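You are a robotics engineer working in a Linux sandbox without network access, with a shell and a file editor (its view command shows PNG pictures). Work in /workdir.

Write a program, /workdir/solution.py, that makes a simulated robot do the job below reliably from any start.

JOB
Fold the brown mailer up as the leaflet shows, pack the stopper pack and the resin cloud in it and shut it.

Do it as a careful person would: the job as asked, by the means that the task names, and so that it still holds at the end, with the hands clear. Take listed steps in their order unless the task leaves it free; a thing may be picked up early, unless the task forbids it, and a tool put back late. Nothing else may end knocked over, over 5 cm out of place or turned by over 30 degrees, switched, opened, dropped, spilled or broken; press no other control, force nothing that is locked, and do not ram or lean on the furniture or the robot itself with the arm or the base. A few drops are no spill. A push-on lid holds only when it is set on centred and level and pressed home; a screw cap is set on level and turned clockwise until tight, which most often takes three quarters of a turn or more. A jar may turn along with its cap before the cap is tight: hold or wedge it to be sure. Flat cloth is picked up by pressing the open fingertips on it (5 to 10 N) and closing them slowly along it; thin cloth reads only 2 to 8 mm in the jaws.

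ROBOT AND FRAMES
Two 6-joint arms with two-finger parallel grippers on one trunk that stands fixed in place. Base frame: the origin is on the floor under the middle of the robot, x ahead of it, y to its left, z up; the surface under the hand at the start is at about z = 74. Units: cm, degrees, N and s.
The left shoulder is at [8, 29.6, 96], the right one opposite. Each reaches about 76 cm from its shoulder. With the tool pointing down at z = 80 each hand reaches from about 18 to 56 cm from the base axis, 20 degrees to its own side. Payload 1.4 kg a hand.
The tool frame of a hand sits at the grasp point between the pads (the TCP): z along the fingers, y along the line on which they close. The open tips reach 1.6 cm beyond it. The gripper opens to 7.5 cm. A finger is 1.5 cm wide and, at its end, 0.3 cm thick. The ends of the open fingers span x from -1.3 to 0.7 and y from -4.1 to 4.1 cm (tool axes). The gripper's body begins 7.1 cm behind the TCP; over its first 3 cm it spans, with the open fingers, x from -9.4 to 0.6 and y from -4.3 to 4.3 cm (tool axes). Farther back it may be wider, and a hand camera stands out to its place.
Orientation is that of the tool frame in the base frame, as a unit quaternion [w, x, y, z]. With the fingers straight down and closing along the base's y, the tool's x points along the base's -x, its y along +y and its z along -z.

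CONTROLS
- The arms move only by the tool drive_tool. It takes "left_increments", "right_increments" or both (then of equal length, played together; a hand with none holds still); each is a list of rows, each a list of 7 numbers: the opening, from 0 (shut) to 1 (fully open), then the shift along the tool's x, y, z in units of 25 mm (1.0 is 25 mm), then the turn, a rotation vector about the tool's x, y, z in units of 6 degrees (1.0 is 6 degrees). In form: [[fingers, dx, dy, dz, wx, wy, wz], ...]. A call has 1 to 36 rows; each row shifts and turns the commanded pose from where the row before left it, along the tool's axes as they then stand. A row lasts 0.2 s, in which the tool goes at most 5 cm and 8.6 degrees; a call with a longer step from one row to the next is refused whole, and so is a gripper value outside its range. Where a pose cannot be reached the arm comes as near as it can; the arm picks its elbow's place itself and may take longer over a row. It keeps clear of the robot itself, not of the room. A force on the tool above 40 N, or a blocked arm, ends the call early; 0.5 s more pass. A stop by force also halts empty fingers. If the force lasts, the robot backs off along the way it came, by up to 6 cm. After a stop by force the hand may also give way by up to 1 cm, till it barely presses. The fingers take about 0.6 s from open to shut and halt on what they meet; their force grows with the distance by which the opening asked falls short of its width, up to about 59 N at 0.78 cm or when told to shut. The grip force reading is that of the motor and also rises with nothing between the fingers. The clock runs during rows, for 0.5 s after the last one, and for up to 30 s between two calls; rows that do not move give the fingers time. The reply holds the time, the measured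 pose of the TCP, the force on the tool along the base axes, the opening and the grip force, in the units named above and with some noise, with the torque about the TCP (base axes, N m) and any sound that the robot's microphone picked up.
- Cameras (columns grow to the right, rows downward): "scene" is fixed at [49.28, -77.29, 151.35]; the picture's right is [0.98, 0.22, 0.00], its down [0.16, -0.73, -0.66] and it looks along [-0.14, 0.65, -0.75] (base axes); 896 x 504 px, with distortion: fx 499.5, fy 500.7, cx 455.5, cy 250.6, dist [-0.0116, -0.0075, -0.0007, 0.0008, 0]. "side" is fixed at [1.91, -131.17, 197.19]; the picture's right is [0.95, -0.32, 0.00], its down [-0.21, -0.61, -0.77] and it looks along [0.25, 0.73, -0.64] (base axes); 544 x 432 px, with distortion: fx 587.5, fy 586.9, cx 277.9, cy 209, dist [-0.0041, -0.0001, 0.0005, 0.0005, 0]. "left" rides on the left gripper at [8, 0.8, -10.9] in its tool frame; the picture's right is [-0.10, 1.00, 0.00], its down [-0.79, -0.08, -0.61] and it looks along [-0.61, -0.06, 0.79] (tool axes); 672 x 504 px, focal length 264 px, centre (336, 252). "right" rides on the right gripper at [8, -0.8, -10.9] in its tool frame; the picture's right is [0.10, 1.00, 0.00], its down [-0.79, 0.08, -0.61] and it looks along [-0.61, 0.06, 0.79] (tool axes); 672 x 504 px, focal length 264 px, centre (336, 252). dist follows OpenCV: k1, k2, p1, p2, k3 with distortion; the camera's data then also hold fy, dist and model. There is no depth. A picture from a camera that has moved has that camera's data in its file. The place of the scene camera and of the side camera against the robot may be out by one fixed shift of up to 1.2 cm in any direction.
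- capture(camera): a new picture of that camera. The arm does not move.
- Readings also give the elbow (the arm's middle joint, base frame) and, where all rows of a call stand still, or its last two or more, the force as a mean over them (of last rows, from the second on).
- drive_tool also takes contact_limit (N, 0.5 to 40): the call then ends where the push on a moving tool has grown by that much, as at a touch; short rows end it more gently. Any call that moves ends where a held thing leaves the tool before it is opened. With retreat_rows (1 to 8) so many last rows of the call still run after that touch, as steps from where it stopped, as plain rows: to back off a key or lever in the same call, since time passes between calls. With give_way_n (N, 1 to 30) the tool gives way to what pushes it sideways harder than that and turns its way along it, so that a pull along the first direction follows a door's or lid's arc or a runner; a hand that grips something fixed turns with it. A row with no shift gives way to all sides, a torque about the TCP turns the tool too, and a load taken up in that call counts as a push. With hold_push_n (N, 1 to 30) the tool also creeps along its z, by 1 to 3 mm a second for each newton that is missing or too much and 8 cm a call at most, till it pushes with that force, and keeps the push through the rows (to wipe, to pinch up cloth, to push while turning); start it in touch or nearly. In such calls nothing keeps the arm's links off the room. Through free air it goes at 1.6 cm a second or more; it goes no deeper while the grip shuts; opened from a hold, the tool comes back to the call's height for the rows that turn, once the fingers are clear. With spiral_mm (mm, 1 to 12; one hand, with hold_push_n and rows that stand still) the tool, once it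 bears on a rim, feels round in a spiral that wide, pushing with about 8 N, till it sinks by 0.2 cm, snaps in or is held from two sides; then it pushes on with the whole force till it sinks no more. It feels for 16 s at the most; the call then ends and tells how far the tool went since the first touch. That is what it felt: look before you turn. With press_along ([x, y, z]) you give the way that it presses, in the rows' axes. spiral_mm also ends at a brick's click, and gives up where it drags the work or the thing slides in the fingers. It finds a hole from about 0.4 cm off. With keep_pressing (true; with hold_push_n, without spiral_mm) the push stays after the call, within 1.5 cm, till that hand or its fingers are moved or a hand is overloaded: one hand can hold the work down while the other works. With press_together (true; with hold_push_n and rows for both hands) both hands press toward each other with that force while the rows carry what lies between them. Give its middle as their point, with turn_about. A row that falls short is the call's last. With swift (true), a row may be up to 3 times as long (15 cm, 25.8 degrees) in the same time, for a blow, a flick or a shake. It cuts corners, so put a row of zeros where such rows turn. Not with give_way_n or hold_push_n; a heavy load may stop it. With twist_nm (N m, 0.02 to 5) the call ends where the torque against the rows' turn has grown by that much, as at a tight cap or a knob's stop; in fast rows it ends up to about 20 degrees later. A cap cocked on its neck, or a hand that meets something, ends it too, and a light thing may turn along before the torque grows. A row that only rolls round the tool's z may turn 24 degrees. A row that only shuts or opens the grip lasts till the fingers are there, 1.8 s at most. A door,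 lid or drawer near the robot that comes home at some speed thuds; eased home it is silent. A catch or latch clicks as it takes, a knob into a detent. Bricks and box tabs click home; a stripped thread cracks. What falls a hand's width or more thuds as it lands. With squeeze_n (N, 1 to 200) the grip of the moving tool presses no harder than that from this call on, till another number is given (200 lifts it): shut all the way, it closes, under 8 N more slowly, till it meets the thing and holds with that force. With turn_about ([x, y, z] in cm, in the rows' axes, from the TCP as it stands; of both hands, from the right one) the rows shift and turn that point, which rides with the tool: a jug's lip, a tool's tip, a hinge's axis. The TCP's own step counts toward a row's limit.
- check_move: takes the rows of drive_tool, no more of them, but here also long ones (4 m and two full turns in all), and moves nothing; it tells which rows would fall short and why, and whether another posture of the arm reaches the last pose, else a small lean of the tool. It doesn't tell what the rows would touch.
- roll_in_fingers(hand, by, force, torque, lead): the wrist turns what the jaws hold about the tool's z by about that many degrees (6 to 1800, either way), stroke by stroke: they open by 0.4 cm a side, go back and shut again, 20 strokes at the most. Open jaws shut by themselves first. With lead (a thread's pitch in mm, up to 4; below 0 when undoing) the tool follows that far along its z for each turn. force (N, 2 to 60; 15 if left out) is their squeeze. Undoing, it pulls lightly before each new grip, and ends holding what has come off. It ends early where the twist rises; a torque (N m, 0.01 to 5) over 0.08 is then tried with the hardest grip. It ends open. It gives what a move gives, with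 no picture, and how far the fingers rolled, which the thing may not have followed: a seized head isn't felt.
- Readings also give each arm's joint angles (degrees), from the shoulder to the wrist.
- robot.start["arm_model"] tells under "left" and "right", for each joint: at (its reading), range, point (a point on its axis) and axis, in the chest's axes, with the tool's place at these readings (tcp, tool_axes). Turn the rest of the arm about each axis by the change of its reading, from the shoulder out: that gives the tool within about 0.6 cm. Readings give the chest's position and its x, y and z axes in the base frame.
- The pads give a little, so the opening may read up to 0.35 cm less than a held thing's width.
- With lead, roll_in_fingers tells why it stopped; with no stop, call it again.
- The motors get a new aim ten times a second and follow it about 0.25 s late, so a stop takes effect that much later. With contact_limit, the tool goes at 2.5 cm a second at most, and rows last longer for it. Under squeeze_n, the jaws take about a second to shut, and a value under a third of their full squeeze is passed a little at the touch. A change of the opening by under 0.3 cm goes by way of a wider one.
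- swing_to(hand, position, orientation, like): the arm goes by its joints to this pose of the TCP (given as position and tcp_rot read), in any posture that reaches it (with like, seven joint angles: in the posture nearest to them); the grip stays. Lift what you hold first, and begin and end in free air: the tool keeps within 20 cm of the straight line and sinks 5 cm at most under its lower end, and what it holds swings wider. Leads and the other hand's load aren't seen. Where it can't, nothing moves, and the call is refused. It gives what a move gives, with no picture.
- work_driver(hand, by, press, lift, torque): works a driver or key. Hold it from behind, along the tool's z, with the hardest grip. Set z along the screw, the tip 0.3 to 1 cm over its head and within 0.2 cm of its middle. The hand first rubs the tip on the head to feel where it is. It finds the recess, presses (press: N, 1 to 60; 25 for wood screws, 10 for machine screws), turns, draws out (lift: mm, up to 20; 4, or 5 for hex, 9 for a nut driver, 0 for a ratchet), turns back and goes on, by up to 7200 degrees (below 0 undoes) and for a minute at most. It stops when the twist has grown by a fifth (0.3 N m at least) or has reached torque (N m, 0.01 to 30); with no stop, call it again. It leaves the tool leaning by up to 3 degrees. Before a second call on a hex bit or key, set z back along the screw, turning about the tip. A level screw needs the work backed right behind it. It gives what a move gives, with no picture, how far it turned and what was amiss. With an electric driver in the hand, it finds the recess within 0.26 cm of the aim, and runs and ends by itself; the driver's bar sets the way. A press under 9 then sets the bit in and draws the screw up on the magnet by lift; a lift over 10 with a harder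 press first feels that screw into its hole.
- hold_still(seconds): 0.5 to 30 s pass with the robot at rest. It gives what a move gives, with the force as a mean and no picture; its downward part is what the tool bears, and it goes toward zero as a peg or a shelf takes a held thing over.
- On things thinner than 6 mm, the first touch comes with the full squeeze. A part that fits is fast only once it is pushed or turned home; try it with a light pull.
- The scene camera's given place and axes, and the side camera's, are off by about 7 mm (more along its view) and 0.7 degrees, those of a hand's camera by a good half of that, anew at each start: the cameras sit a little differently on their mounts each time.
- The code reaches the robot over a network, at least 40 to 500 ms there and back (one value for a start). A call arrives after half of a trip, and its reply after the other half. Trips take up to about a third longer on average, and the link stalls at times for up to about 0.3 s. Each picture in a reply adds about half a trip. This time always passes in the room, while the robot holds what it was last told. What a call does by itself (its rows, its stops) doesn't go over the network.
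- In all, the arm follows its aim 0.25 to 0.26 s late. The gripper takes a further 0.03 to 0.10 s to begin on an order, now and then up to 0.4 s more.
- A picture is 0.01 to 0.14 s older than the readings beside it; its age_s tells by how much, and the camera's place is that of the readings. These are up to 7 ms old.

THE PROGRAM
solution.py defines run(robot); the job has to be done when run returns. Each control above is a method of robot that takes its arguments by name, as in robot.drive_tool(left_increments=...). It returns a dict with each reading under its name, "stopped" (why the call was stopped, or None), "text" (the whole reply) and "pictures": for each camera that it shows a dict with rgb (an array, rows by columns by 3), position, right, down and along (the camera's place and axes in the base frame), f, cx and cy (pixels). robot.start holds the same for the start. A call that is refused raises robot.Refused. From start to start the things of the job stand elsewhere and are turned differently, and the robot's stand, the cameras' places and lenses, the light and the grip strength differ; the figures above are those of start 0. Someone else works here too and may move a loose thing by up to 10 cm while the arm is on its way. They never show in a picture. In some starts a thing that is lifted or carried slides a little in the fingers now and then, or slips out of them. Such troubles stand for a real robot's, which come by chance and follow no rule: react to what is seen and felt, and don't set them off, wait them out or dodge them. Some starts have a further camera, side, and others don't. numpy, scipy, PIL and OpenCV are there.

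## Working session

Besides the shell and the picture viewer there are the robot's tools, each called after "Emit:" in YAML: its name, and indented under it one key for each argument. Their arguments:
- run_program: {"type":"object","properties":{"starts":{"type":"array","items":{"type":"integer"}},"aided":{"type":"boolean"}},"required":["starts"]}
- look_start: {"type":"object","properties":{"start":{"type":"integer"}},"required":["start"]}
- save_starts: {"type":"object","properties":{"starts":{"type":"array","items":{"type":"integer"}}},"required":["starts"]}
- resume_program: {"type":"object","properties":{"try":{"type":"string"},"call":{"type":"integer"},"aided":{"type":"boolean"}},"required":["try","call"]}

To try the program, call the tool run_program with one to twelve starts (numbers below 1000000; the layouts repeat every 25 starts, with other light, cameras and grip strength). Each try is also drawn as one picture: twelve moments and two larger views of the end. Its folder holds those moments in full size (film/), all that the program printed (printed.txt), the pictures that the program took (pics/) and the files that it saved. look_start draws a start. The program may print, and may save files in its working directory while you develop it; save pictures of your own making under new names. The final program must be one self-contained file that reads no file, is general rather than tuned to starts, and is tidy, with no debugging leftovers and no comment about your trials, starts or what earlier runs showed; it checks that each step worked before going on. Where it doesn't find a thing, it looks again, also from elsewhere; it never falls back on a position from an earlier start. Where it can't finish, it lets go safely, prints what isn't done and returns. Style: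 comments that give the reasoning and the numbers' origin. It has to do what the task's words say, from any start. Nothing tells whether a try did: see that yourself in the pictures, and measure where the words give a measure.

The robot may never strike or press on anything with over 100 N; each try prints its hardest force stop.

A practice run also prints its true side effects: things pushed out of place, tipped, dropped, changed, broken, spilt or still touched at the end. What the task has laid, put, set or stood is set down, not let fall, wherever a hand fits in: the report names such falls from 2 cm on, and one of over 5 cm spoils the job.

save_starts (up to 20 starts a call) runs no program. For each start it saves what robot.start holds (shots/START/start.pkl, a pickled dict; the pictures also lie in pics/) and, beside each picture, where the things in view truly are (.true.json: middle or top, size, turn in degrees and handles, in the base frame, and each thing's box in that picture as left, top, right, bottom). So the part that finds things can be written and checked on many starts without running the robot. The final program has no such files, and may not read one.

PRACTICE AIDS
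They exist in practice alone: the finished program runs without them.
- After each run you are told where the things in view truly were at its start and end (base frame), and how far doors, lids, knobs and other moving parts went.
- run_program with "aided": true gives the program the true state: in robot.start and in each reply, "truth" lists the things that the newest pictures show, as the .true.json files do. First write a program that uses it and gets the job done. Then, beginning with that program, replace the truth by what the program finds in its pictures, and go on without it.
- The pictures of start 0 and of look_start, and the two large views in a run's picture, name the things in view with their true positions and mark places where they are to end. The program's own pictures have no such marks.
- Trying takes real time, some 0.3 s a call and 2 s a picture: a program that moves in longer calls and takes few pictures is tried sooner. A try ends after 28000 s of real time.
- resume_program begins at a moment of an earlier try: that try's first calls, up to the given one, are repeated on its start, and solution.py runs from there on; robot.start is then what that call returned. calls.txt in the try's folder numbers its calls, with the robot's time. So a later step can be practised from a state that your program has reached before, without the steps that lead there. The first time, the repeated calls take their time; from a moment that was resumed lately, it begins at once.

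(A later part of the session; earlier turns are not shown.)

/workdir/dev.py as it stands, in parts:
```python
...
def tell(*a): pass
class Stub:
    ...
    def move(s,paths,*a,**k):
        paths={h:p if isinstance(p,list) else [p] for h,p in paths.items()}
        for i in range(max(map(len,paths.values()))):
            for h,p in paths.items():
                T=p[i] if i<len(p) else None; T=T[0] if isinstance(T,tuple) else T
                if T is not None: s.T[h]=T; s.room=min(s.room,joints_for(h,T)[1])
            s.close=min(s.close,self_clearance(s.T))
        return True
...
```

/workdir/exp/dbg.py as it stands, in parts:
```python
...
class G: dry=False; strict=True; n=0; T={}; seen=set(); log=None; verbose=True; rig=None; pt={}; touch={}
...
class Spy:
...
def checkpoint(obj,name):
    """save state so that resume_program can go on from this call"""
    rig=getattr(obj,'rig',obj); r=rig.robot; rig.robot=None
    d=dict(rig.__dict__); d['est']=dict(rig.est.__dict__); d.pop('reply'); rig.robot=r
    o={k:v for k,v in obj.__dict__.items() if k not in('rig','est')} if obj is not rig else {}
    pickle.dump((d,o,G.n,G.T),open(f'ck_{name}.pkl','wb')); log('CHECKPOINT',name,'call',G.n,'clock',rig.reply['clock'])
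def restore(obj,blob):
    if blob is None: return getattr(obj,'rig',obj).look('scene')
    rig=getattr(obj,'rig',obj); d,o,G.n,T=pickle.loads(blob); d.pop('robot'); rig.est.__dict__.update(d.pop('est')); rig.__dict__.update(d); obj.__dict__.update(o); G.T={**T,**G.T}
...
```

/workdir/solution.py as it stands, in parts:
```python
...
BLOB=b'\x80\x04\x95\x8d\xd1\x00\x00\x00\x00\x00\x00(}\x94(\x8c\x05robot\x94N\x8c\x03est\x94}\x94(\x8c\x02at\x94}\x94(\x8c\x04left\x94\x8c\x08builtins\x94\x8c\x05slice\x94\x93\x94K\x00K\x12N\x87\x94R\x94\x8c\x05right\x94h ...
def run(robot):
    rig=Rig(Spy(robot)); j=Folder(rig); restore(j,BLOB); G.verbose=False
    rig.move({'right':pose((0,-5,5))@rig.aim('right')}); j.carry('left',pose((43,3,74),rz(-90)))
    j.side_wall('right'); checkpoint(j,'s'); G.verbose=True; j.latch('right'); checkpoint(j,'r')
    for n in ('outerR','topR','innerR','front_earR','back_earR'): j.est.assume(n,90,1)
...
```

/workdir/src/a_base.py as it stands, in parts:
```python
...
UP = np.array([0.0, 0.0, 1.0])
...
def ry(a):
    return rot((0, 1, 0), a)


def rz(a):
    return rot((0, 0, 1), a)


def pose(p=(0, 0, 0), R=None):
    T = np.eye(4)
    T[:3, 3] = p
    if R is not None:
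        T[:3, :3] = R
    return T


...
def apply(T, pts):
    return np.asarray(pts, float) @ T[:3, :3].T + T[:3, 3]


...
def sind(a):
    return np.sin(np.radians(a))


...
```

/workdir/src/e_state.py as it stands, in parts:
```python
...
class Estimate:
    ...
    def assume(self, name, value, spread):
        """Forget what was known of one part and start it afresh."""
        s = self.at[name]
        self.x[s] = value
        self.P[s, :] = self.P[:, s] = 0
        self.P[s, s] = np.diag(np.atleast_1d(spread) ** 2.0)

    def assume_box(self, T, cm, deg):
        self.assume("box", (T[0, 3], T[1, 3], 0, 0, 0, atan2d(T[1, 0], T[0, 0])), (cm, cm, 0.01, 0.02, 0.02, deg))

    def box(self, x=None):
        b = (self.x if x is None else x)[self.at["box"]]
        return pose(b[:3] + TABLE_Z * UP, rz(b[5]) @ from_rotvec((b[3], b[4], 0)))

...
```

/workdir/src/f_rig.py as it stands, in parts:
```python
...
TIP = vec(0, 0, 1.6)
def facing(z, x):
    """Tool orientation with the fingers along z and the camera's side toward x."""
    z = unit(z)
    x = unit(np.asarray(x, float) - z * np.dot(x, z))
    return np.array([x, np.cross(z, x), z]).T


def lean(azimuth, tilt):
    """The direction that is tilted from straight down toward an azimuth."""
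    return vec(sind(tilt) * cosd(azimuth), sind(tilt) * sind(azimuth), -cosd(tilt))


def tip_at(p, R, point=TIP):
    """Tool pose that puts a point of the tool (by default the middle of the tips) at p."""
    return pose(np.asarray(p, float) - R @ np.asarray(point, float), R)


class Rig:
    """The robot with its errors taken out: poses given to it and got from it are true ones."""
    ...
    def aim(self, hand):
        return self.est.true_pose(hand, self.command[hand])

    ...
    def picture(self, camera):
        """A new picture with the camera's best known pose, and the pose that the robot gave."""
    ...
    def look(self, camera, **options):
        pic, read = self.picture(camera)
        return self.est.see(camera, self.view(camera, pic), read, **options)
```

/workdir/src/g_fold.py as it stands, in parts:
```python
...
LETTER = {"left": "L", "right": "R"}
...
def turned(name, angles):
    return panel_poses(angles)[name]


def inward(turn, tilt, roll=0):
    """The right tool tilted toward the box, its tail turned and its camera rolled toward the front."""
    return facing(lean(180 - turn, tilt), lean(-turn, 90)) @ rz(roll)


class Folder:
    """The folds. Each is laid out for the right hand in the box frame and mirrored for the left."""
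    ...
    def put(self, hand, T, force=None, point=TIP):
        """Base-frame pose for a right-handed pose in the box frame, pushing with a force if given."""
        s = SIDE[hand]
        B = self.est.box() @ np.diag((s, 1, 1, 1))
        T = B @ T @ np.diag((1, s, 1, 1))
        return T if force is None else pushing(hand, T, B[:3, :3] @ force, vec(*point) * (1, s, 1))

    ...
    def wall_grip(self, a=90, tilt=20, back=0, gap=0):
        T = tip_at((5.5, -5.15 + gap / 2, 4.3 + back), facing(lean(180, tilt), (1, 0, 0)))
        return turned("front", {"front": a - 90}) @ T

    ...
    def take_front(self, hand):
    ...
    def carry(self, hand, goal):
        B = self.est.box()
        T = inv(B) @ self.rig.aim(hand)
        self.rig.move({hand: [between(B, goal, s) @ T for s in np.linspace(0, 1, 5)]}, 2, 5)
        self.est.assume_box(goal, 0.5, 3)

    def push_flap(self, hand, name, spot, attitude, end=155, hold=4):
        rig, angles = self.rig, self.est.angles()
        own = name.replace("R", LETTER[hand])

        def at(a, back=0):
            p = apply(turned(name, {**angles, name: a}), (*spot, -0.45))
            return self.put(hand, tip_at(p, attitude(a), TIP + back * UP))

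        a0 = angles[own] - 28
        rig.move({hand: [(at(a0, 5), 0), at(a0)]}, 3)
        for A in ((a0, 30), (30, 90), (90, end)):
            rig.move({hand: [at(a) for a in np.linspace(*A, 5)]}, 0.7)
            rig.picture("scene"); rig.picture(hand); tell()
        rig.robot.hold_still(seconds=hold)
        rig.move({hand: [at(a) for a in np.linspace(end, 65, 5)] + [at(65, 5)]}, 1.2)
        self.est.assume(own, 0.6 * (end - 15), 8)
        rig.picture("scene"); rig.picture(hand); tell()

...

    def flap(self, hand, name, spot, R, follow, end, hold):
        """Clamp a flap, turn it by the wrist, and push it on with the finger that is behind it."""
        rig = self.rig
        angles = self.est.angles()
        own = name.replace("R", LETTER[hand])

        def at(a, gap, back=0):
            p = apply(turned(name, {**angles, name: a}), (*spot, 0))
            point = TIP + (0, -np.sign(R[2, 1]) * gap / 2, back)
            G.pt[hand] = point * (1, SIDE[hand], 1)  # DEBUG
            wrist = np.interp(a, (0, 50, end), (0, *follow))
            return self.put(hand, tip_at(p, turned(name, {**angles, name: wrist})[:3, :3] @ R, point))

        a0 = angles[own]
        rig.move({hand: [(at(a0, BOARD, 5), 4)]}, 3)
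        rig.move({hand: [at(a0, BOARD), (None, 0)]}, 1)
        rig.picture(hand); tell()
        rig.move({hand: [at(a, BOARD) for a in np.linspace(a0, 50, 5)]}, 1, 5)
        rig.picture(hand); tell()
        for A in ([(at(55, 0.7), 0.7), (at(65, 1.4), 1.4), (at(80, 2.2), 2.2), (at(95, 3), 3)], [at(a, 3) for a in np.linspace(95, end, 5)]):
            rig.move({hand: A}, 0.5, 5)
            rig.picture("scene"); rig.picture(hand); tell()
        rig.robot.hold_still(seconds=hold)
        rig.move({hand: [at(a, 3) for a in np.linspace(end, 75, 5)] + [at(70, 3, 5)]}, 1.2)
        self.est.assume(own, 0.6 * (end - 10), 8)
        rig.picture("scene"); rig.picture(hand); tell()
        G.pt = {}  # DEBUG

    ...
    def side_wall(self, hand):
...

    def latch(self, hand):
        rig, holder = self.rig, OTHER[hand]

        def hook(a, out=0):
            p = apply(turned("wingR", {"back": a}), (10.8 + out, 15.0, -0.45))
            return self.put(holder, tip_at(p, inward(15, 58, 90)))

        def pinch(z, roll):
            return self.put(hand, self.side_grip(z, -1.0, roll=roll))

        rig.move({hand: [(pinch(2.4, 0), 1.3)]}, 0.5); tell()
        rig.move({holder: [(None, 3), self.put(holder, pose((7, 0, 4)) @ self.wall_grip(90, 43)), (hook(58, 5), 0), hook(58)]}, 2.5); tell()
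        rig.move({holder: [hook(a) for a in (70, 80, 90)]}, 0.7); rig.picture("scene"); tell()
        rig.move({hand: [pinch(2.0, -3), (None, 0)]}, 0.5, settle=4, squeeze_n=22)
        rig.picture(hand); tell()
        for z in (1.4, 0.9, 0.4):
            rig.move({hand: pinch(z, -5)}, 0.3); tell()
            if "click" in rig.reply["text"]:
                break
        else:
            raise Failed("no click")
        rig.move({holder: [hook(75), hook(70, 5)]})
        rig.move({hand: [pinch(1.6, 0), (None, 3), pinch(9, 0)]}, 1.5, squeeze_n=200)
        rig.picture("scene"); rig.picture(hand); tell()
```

Emit:
resume_program:
  try: "042_start15"
  call: 178
  aided: true

```text
start 15: the program crashed; ended at 352 s after 28 calls; force stops 0; side effects: mailer left dust is still touched; mailer right side is still touched; mailer right inner is still touched; picture: runs/045_start15/film.png
truly, at the start (base frame, cm): brown mailer middle [39.1, 11.0, 74.2], turned -71.0 degrees; stopper pack middle [43.8, -23.3, 75.0], turned 85.0 degrees; brown mailer inside top [39.4, 11.1, 74.3], turned -71.0 degrees; resin cloud middle [51.0, 46.2, 74.9], turned 49.0 degrees; brown mailer right front ear middle [34.9, -1.8, 74.2], turned to -0.0 degrees (shut 90.0, open 0.0); brown mailer right wall top middle [44.1, -3.6, 74.2], turned to -0.0 degrees (shut 90.0, open 0.0); brown mailer right inner wall middle [45.2, -6.9, 74.2], turned to -0.0 degrees (shut 90.0, open 0.0); brown mailer right outer wall middle [43.0, -0.4, 74.2], turned to 0.0 degrees (shut 90.0, open 0.0); brown mailer left front ear middle [27.8, 18.5, 74.2], turned to -0.0 degrees (shut 90.0, open 0.0); brown mailer front wall middle [31.2, 8.3, 74.2], turned to -0.0 degrees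 (shut 90.0, open 0.0); brown mailer left outer wall middle [35.1, 22.3, 74.2], turned to 0.0 degrees (shut 90.0, open 0.0); brown mailer left wall top middle [34.0, 25.6, 74.2], turned to -0.0 degrees (shut 90.0, open 0.0); brown mailer left inner wall middle [32.9, 28.8, 74.2], turned to -0.0 degrees (shut 90.0, open 0.0); brown mailer right back ear middle [50.3, 3.5, 74.2], turned to -0.0 degrees (shut 90.0, open 0.0); brown mailer left back ear middle [43.3, 23.8, 74.2], turned to -0.0 degrees (shut 90.0, open 0.0); brown mailer back wall middle [46.9, 13.7, 74.2], turned to -0.0 degrees (shut 90.0, open 0.0)
truly, at the end (base frame, cm): brown mailer middle [42.1, 3.2, 74.1], turned -85.0 degrees; stopper pack middle [43.6, -22.9, 75.0], turned 82.0 degrees; brown mailer inside top [42.5, 3.2, 74.3], turned -85.0 degrees; resin cloud middle [51.0, 46.2, 74.9], turned 49.0 degrees; brown mailer right inner wall middle [42.8, -5.0, 77.7], turned to 121.2 degrees (shut 90.0, open 0.0); brown mailer right outer wall middle [42.8, -5.6, 77.3], turned to 90.4 degrees (shut 90.0, open 0.0); brown mailer left lid wing middle [49.2, 13.4, 85.1], turned to 32.9 degrees (shut 90.0, open 0.0); brown mailer right front ear middle [39.7, -5.6, 77.3], turned to 89.9 degrees (shut 90.0, open 0.0); brown mailer right wall top middle [42.8, -5.3, 80.6], turned to 58.3 degrees (shut 90.0, open 0.0); brown mailer right back ear middle [47.0, -5.0, 77.8], turned to 90.0 degrees (shut 90.0, open 0.0); brown mailer left back ear middle [47.5, 14.4, 77.0], turned to 1.7 degrees (shut 90.0, open 0.0); brown mailer front wall middle [36.8, 2.7, 77.3], turned to 85.5 degrees (shut 90.0, open 0.0); brown mailer back wall middle [48.5, 3.7, 77.1], turned to 67.7 degrees (shut 90.0, open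 0.0); brown mailer lid middle [51.1, 3.9, 84.8], turned to 5.1 degrees (shut 90.0, open 0.0); brown mailer right lid wing middle [51.9, -6.1, 84.7], turned to 0.0 degrees (shut 90.0, open 0.0); brown mailer left outer wall middle [41.2, 15.1, 74.2], turned to 0.3 degrees (shut 90.0, open 0.0)
truly, parts that move: brown mailer right front ear turns from 90 (shut) to 0 (open) degrees: -0 at the start, -0 to 90.1 on the way, 89.9 at the end; brown mailer right wall top turns from 90 (shut) to 0 (open) degrees: -0 at the start, -0 to 69.8 on the way, 58.3 at the end; brown mailer right inner wall turns from 90 (shut) to 0 (open) degrees: -0 at the start, -0 to 122.1 on the way, 121.2 at the end; brown mailer right outer wall turns from 90 (shut) to 0 (open) degrees: 0 at the start, 0 to 90.4 on the way, 90.4 at the end; brown mailer left front ear turns from 90 (shut) to 0 (open) degrees: -0 at the start, -1.1 to -0 on the way, -1 at the end; brown mailer front wall turns from 90 (shut) to 0 (open) degrees: -0 at the start, -0 to 90 on the way, 85.5 at the end; brown mailer left outer wall turns from 90 (shut) to 0 (open) degrees: 0 at the start, 0 to 3 on the way, 0.3 at the end; brown mailer left wall top turns from 90 (shut) to 0 (open) degrees: -0 at the start, -0 to 2 on the way, 1.3 at the end
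Traceback (most recent call last):
  File "solution.py", line 1142, in run
    j.side_wall('right'); checkpoint(j,'s'); G.verbose=True; j.latch('right'); checkpoint(j,'r')
                                                             ~~~~~~~^^^^^^^^^
  File "solution.py", line 1059, in latch
    raise Failed("no click")
<run_path>.Failed: no click
```

```bash
cd /workdir && ./lg
```

```text
 | [43.2, 4.0, 74.6] -90.0 3 back=70 backER?90 front=89 frontER=88 outerL=3 | [43.0, 3.2, 74.3] -90.0 1 innerR=9 outerR=37 topR=10 | [43.0, 3.1, 74.2] -90.0 1 innerR=6 outerR=85 topR=7 | [43.0, 3.1, 74.2] -90.0 1 backER=92 frontER=90 innerR=18 outerR=90 topR=42 | [43.0, 3.1, 74.2] -90.0 1 backER=97 innerR=27 topR=70 | [43.0, 3.0, 74.2] -90.0 0 backER=88 innerR=63 outerR=87 topR=68 | [43.0, 3.0, 74.2] -90.0 0 backER=91 innerR=99 outerR=90 topR=63
CHECKPOINT s call 197 clock 336.6
198 r [8.12 -0.37 2.75] e [-0.38 0.63 0.35] F [3 -3 1] g 1.36
198 >> stopped in row 2 (right hand): the held thing left the tool; the commanded pose is now the measured one | [43.0, 2.9, 74.2] -91.0 0 innerR=118 topR=53
199 l [-10.96 10.79 8.17] e [-0.16 -0.09 -0.02] F [-2 8 -2] g 0.0 | [43.0, 2.9, 74.2] -91.0 0 back=68 front=85 innerR=120
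200 l [-11.08 6.12 9.91] e [-0.28 0.37 -0.09] F [-3 8 -2] g 0.0 | [42.0, 3.2, 74.6] -84.0 3 lid=5 wingL=24
202 r [8.1 -0.6 2.51] e [-0.4 0.4 0.51] F [5 -4 8] g 1.01 | [42.1, 3.2, 74.3] -85.0 1 innerR=122 topR=57 wingL=27
204 r [8.12 -0.6 2.36] e [-0.38 0.4 0.96] F [6 -5 21] g 1.01 | [42.1, 3.2, 74.1] -85.0 0 wingL=32
205 r [8.26 -0.62 2.15] e [-0.24 0.38 1.25] F [4 -6 28] g 1.03 | [42.1, 3.2, 74.1] -85.0 0
206 r [8.43 -0.66 1.78] e [-0.07 0.34 1.38] F [7 -7 30] g 1.03 | [42.1, 3.2, 74.1] -85.0 0
```

```bash
cd /workdir && python3 - <<'E'
s=open('src/g_fold.py').read()
i=s.index("    def push_flap(self"); k=s.index("    def flap(self")
s=s[:i]+'''    def push_flap(self, hand, name, path, end=155, hold=4):
        """Fold a flap with the shut fingertips; path gives the tool's pose for each angle of the flap."""
        rig, own = self.rig, name + LETTER[hand]

        def at(a, back=0):
            return self.put(hand, path(a) @ pose(-back * UP))

        a0 = self.est.angles()[own] - 28
        rig.move({hand: [(self.put(hand, pose((4.5, 0, 2)) @ path(a0)), 0), at(a0)]}, 3)
        for A in ((a0, 30), (30, 90), (90, end)):
            rig.move({hand: [at(a) for a in np.linspace(*A, 5)]}, 0.7)
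            rig.picture(hand); tell()
        rig.robot.hold_still(seconds=hold)
        rig.move({hand: [at(a) for a in np.linspace(end, 65, 5)] + [at(65, 5)]}, 1.2)
        self.est.assume(own, 0.6 * (end - 15), 8)
        rig.picture("scene"); rig.picture(hand); tell()

    def front_ear(self, hand):
        def path(a):
            return tip_at(apply(turned("front_earR", {"front": 90, "front_earR": a}), (11.8, -8.0, -0.45)), inward(0, 43))

        self.push_flap(hand, "front_ear", path)

    def back_ear(self, hand):
        def path(a):
            p = apply(turned("back_earR", {"back": 85, "back_earR": a}), (11.9, 6.3, -0.45))
            p[2] = np.interp(a, (30, 80, 150), (1.6, 1.4, 0.75))
            return tip_at(p, inward(np.interp(a, (0, 150), (20, 38)), 56, 90))

        self.push_flap(hand, "back_ear", path, 147)

    def wing(self, hand):
        angles = self.est.angles()

        def path(a):
            p = apply(turned("wingR", {**angles, "wingR": a}), (11.0, 15.0, -0.45))
            return tip_at(p, inward(np.interp(a, (0, 150), (20, 50)), 58, 90))

        self.push_flap(hand, "wing", path)

'''+s[k:]
s=s.replace("def latch(self, hand):","def latch(self, hand, use_hook=False):")
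s=s.replace('''        rig.move({holder: [(None, 3), self.put(holder, pose((7''','''        if use_hook: rig.move({holder: [(None, 3), self.put(holder, pose((7''').replace("        rig.move({holder: [hook(","        if use_hook: rig.move({holder: [hook(")
open('src/g_fold.py','w').write(s)
E
cat > exp/e1.py <<'E'
def run(robot):
    rig=Rig(Spy(robot)); j=Folder(rig); restore(j,BLOB)
    rig.move({'right':pose((0,-5,5))@rig.aim('right')}); j.carry('left',pose((43,5,74),rz(-90)))
    j.back_ear('right'); G.verbose=False; j.front_ear('right'); checkpoint(j,'e1')
    j.side_wall('right'); checkpoint(j,'s'); G.verbose=True; j.latch('right'); checkpoint(j,'r')
    for n in ('outerR','topR','innerR','front_earR','back_earR'): j.est.assume(n,90,1)
    j.est.assume('back',78,5); j.est.assume('front',84,3); j.est.assume_box(j.est.box(),.5,3)
    G.verbose=False; rig.move({'left': [(None, 3), j.put('left', pose((9, 0, 5)) @ j.wall_grip(90, 43))]})
    j.take_front('right'); rig.look('left'); tell(); checkpoint(j,'c')
    j.back_ear('left'); j.front_ear('left'); checkpoint(j,'e')
    j.side_wall('left'); checkpoint(j,'s2'); G.verbose=True; j.latch('left'); checkpoint(j,'l')
E
./mk exp/e1.py runs/035_start15/ck_c.pkl; ./dry
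```

```text
dry ok 117 s 207 calls
```

Emit:
resume_program:
  try: "035_start15"
  call: 150
  aided: true

```text
start 15: the program crashed; ended at 343 s after 47 calls; force stops 0; side effects: mailer front is still touched; mailer right side is still touched; mailer right inner is still touched; picture: runs/046_start15/film.png
truly, at the start (base frame, cm): brown mailer middle [39.1, 11.0, 74.2], turned -71.0 degrees; stopper pack middle [43.8, -23.3, 75.0], turned 85.0 degrees; brown mailer inside top [39.4, 11.1, 74.3], turned -71.0 degrees; resin cloud middle [51.0, 46.2, 74.9], turned 49.0 degrees; brown mailer right front ear middle [34.9, -1.8, 74.2], turned to -0.0 degrees (shut 90.0, open 0.0); brown mailer right wall top middle [44.1, -3.6, 74.2], turned to -0.0 degrees (shut 90.0, open 0.0); brown mailer right inner wall middle [45.2, -6.9, 74.2], turned to -0.0 degrees (shut 90.0, open 0.0); brown mailer right outer wall middle [43.0, -0.4, 74.2], turned to 0.0 degrees (shut 90.0, open 0.0); brown mailer left front ear middle [27.8, 18.5, 74.2], turned to -0.0 degrees (shut 90.0, open 0.0); brown mailer front wall middle [31.2, 8.3, 74.2], turned to -0.0 degrees (shut 90.0, open 0.0); brown mailer left outer wall middle [35.1, 22.3, 74.2], turned to 0.0 degrees (shut 90.0, open 0.0); brown mailer left wall top middle [34.0, 25.6, 74.2], turned to -0.0 degrees (shut 90.0, open 0.0); brown mailer left inner wall middle [32.9, 28.8, 74.2], turned to -0.0 degrees (shut 90.0, open 0.0); brown mailer right back ear middle [50.3, 3.5, 74.2], turned to -0.0 degrees (shut 90.0, open 0.0); brown mailer left back ear middle [43.3, 23.8, 74.2], turned to -0.0 degrees (shut 90.0, open 0.0); brown mailer back wall middle [46.9, 13.7, 74.2], turned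 to -0.0 degrees (shut 90.0, open 0.0)
truly, at the end (base frame, cm): brown mailer middle [43.2, 4.9, 74.2], turned -90.0 degrees; stopper pack middle [44.1, -21.8, 75.0], turned 80.0 degrees; brown mailer inside top [43.6, 4.9, 74.4], turned -90.0 degrees; resin cloud middle [51.0, 46.2, 74.9], turned 49.0 degrees; brown mailer right inner wall middle [43.2, -3.3, 77.7], turned to 120.5 degrees (shut 90.0, open 0.0); brown mailer right outer wall middle [43.2, -3.9, 77.3], turned to 90.4 degrees (shut 90.0, open 0.0); brown mailer right front ear middle [40.3, -3.6, 77.2], turned to 89.9 degrees (shut 90.0, open 0.0); brown mailer right wall top middle [43.2, -3.6, 80.6], turned to 59.1 degrees (shut 90.0, open 0.0); brown mailer right back ear middle [46.8, -3.6, 77.5], turned to 90.0 degrees (shut 90.0, open 0.0); brown mailer left front ear middle [38.0, 15.7, 77.3], turned to -1.0 degrees (shut 90.0, open 0.0); brown mailer front wall middle [38.0, 4.9, 77.3], turned to 89.5 degrees (shut 90.0, open 0.0); brown mailer left outer wall middle [43.2, 16.9, 74.4], turned to 0.7 degrees (shut 90.0, open 0.0); brown mailer back wall middle [49.0, 4.9, 77.3], turned to 78.2 degrees (shut 90.0, open 0.0); brown mailer right lid wing middle [50.7, -5.2, 85.2], turned to 0.0 degrees (shut 90.0, open 0.0); brown mailer left wall top middle [43.2, 20.4, 74.4], turned to 1.2 degrees (shut 90.0, open 0.0); brown mailer left back ear middle [48.9, 15.6, 77.3], turned to 1.8 degrees (shut 90.0, open 0.0)
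truly, parts that move: brown mailer right front ear turns from 90 (shut) to 0 (open) degrees: -0 at the start, -1.1 to 148.4 on the way, 89.9 at the end; brown mailer right wall top turns from 90 (shut) to 0 (open) degrees: -0 at the start, -0 to 70.2 on the way, 59.1 at the end; brown mailer right inner wall turns from 90 (shut) to 0 (open) degrees: -0 at the start, -0 to 120.5 on the way, 120.5 at the end; brown mailer right outer wall turns from 90 (shut) to 0 (open) degrees: 0 at the start, -0.1 to 90.4 on the way, 90.4 at the end; brown mailer left front ear turns from 90 (shut) to 0 (open) degrees: -0 at the start, -1.1 to -0 on the way, -1 at the end; brown mailer front wall turns from 90 (shut) to 0 (open) degrees: -0 at the start, -0 to 89.5 on the way, 89.5 at the end; brown mailer left outer wall turns from 90 (shut) to 0 (open) degrees: 0 at the start, 0 to 3 on the way, 0.7 at the end; brown mailer left wall top turns from 90 (shut) to 0 (open) degrees: -0 at the start, -0 to 2.1 on the way, 1.2 at the end
Traceback (most recent call last):
  File "solution.py", line 1156, in run
    j.side_wall('right'); checkpoint(j,'s'); G.verbose=True; j.latch('right'); checkpoint(j,'r')
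                                                             ~~~~~~~^^^^^^^^^
  File "solution.py", line 1072, in latch
    raise Failed("no click")
<run_path>.Failed: no click
```

```bash
cd /workdir && ./lg
```

```text
151 r [21.76 -2.38 11.94] e [0.15 0.14 -0.1 ] F [-3 3 -2] g 0.0
152 l [-3.23 -6.67 4.31] e [-0.03 0.09 0.01] F [0 6 0] g 0.25
153 r [11.21 7.47 1.85] e [-0.01 0.11 0.25] F [1 0 1] g 0.0
154 r [11.85 4.43 1.63] e [0.1 0.36 0.03] F [1 -2 -1] g 0.0 | [43.0, 4.7, 74.2] -92.0 0 back?78 backER=20 front=89
156 r [9.24 1.85 1.07] e [0.14 -0.02 -0.24] F [1 2 -2] g 0.0 | [43.0, 4.8, 74.1] -92.0 0 back=83 backER=86
158 r [6.03 2.85 0.85] e [0.06 -0.05 0.07] F [1 -2 2] g 0.0 | [43.0, 4.8, 74.1] -91.0 0 back=80 backER=145
161 r [14.27 0.73 4.2 ] e [0.12 0.23 -0.05] F [-1 3 -4] g 0.0 | [43.0, 4.8, 74.1] -91.0 0 back=77 backER=84 | [43.2, 4.9, 74.2] -90.0 0 frontER=22 | [43.2, 4.9, 74.2] -90.0 0 frontER=79 | [43.2, 4.9, 74.2] -90.0 0 frontER=148 | [43.1, 4.9, 74.1] -90.0 0 frontER=86
CHECKPOINT e1 call 174 clock 313.6 | [43.1, 5.2, 75.1] -91.0 5 outerL=3 | [43.1, 4.8, 74.3] -91.0 1 innerR=8 outerR=39 topR=9 | [43.1, 4.8, 74.3] -91.0 1 backER=88 frontER=89 innerR=6 outerR=86 topR=7 | [43.1, 4.8, 74.3] -91.0 1 backER=91 innerR=16 outerR=90 topR=44 | [43.1, 4.8, 74.3] -91.0 1 backER=97 innerR=26 topR=70 | [43.1, 4.8, 74.2] -91.0 1 backER=89 innerR=60 outerR=88 | [43.1, 4.8, 74.2] -91.0 1 backER=91 innerR=100 outerR=90 topR=64
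CHECKPOINT s call 191 clock 336.2
192 r [8.29 -0.31 2.88] e [-0.21 0.69 0.48] F [-2 2 4] g 1.32 | [43.1, 4.8, 74.2] -91.0 1 innerR=111 topR=61
193 r [8.34 -0.46 2.77] e [-0.15 0.54 0.77] F [5 -4 8] g 0.9 | [43.1, 4.8, 74.2] -90.0 1 innerR=120 topR=59
195 r [8.35 -0.39 2.62] e [-0.15 0.61 1.22] F [7 -6 20] g 0.97 | [43.2, 4.9, 74.2] -90.0 1
196 r [8.4 -0.4 2.38] e [-0.1 0.6 1.48] F [7 -9 28] g 0.99 | [43.2, 4.9, 74.2] -90.0 1
197 r [8.47 -0.51 2.02] e [-0.03 0.49 1.62] F [7 -9 30] g 1.01 | [43.2, 4.9, 74.2] -90.0 0
```

```bash
cd /workdir && cat > exp/e1.py <<'E'
def run(robot):
    rig=Rig(Spy(robot)); j=Folder(rig); restore(j,BLOB); h='right'; G.strict=False
    upright = facing(lean(90, 28), (0, -1, 0))
    def at(z,roll,u=8.05,gap=None):
        gap=gap or .95+(6.4-z)*sind(-roll)
        point = TIP + (0, -gap / 2 * np.sign(upright[0, 1]), 0); G.pt[h]=point
        return j.put(h, tip_at((u,-1,z), ry(roll) @ upright, point)), gap
    rig.move({h:[at(2.2,-6,7.2,2.2),at(2.0,-8,7.9,1.7)]},.4); tell()
    rig.move({h:(None,0)},settle=4,squeeze_n=25); tell()
    for z,r in ((1.6,-12),(1.3,-16),(1.0,-20),(.8,-24)):
        rig.move({h:at(z,r)[0]},.3,2); rig.picture(h); tell()
        if 'click' in rig.reply['text']: break
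    checkpoint(j,'r')
E
./mk exp/e1.py runs/046_start15/ck_s.pkl; sed -i "s/'clock click'/os.environ.get('TXT','clock click')/" dry; TXT=clock ./dry
```

```text
!! close 195 0.3
!! close 196 -0.9
!! close 197 -2.0
dry ok 6 s 197 calls
```

```bash
cd /workdir && sed -i "s/^    rig.move({h:\[at(2.2,-6/    rig.move({'left':[(None,1.2),j.put('left',j.wall_grip(90,50)),(None,0)]})\n&/" exp/e1.py; ./mk exp/e1.py runs/046_start15/ck_s.pkl; TXT=clock ./dry
```

```text
!! close 197 0.6
!! close 198 -0.8
dry ok 8 s 198 calls
```

Emit:
resume_program:
  try: "046_start15"
  call: 191
  aided: true

```text
start 15: the program ran to its end; ended at 351 s after 12 calls; force stops 0; side effects: mailer front is still touched; mailer right side is still touched; mailer right inner is still touched; picture: runs/047_start15/film.png
truly, at the start (base frame, cm): brown mailer middle [39.1, 11.0, 74.2], turned -71.0 degrees; stopper pack middle [43.8, -23.3, 75.0], turned 85.0 degrees; brown mailer inside top [39.4, 11.1, 74.3], turned -71.0 degrees; resin cloud middle [51.0, 46.2, 74.9], turned 49.0 degrees; brown mailer right front ear middle [34.9, -1.8, 74.2], turned to -0.0 degrees (shut 90.0, open 0.0); brown mailer right wall top middle [44.1, -3.6, 74.2], turned to -0.0 degrees (shut 90.0, open 0.0); brown mailer right inner wall middle [45.2, -6.9, 74.2], turned to -0.0 degrees (shut 90.0, open 0.0); brown mailer right outer wall middle [43.0, -0.4, 74.2], turned to 0.0 degrees (shut 90.0, open 0.0); brown mailer left front ear middle [27.8, 18.5, 74.2], turned to -0.0 degrees (shut 90.0, open 0.0); brown mailer front wall middle [31.2, 8.3, 74.2], turned to -0.0 degrees (shut 90.0, open 0.0); brown mailer left outer wall middle [35.1, 22.3, 74.2], turned to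 0.0 degrees (shut 90.0, open 0.0); brown mailer left wall top middle [34.0, 25.6, 74.2], turned to -0.0 degrees (shut 90.0, open 0.0); brown mailer left inner wall middle [32.9, 28.8, 74.2], turned to -0.0 degrees (shut 90.0, open 0.0); brown mailer right back ear middle [50.3, 3.5, 74.2], turned to -0.0 degrees (shut 90.0, open 0.0); brown mailer left back ear middle [43.3, 23.8, 74.2], turned to -0.0 degrees (shut 90.0, open 0.0); brown mailer back wall middle [46.9, 13.7, 74.2], turned to -0.0 degrees (shut 90.0, open 0.0)
truly, at the end (base frame, cm): brown mailer middle [43.3, 5.3, 74.2], turned -90.0 degrees; stopper pack middle [44.1, -21.8, 75.0], turned 80.0 degrees; brown mailer inside top [43.7, 5.3, 74.4], turned -90.0 degrees; resin cloud middle [51.0, 46.2, 74.9], turned 49.0 degrees; brown mailer right inner wall middle [43.3, -2.9, 77.8], turned to 119.5 degrees (shut 90.0, open 0.0); brown mailer right outer wall middle [43.3, -3.5, 77.4], turned to 90.4 degrees (shut 90.0, open 0.0); brown mailer right front ear middle [40.4, -3.2, 77.3], turned to 89.9 degrees (shut 90.0, open 0.0); brown mailer right wall top middle [43.3, -3.2, 80.7], turned to 60.1 degrees (shut 90.0, open 0.0); brown mailer right back ear middle [46.9, -3.2, 77.7], turned to 90.0 degrees (shut 90.0, open 0.0); brown mailer left front ear middle [38.1, 16.0, 77.1], turned to -1.0 degrees (shut 90.0, open 0.0); brown mailer front wall middle [38.1, 5.3, 77.3], turned to 89.3 degrees (shut 90.0, open 0.0); brown mailer left outer wall middle [43.3, 17.3, 74.2], turned to 0.9 degrees (shut 90.0, open 0.0); brown mailer back wall middle [49.1, 5.3, 77.3], turned to 78.7 degrees (shut 90.0, open 0.0); brown mailer right lid wing middle [50.8, -4.7, 85.3], turned to 0.0 degrees (shut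 90.0, open 0.0); brown mailer left wall top middle [43.3, 20.7, 74.2], turned to 1.0 degrees (shut 90.0, open 0.0); brown mailer left back ear middle [49.0, 16.0, 77.1], turned to 1.8 degrees (shut 90.0, open 0.0)
truly, parts that move: brown mailer right front ear turns from 90 (shut) to 0 (open) degrees: -0 at the start, -1.1 to 148.4 on the way, 89.9 at the end; brown mailer right wall top turns from 90 (shut) to 0 (open) degrees: -0 at the start, -0 to 70.2 on the way, 60.1 at the end; brown mailer right inner wall turns from 90 (shut) to 0 (open) degrees: -0 at the start, -0 to 121.6 on the way, 119.5 at the end; brown mailer right outer wall turns from 90 (shut) to 0 (open) degrees: 0 at the start, -0.1 to 90.4 on the way, 90.4 at the end; brown mailer left front ear turns from 90 (shut) to 0 (open) degrees: -0 at the start, -1.1 to -0 on the way, -1 at the end; brown mailer front wall turns from 90 (shut) to 0 (open) degrees: -0 at the start, -0 to 89.5 on the way, 89.3 at the end; brown mailer left outer wall turns from 90 (shut) to 0 (open) degrees: 0 at the start, 0 to 3 on the way, 0.9 at the end; brown mailer left wall top turns from 90 (shut) to 0 (open) degrees: -0 at the start, -0 to 2.1 on the way, 1 at the end
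```

```bash
cd /workdir && ./lg
```

```text
192 l [-5.67 -4.83 4.36] e [-0.17 0.32 0.06] F [-2 -3 0] g 1.15
192 >> stopped in row 3 (right hand): the held thing left the tool; the commanded pose is now the measured one
193 l [-5.68 -4.78 4.37] e [-0.18 0.37 0.07] F [1 3 1] g 0.25
194 r [7.29 -0.33 2.9 ] e [-0.61 0.66 0.9 ] F [4 -4 2] g 1.74 | [43.1, 4.8, 74.3] -90.0 1 back=77 backER=89 front=89 frontER=90 innerR=113 outerR=90 topR=58
195 r [7.31 -0.21 2.87] e [-0.59 0.79 0.87] F [1 -1 3] g 0.99 | [43.2, 5.0, 74.3] -90.0 1 innerR=122
196 r [7.06 -0.13 2.63] e [-0.99 0.87 1.03] F [1 2 8] g 1.18 | [43.3, 5.2, 74.2] -90.0 1
198 r [7. -0.13 2.48] e [-1.05 0.87 1.18] F [2 0 9] g 1.43 | [43.3, 5.2, 74.2] -90.0 1 innerR=120
!! close 200 0.6
200 r [6.92 -0.09 2.2 ] e [-1.13 0.91 1.2 ] F [2 0 12] g 1.72 | [43.3, 5.2, 74.2] -90.0 0 topR=60
!! close 202 -0.8
202 r [6.76 -0.09 2.08] e [-1.29 0.91 1.28] F [8 -5 11] g 1.81 | [43.3, 5.3, 74.2] -90.0 0 back=79
CHECKPOINT r call 203 clock 350.2
```

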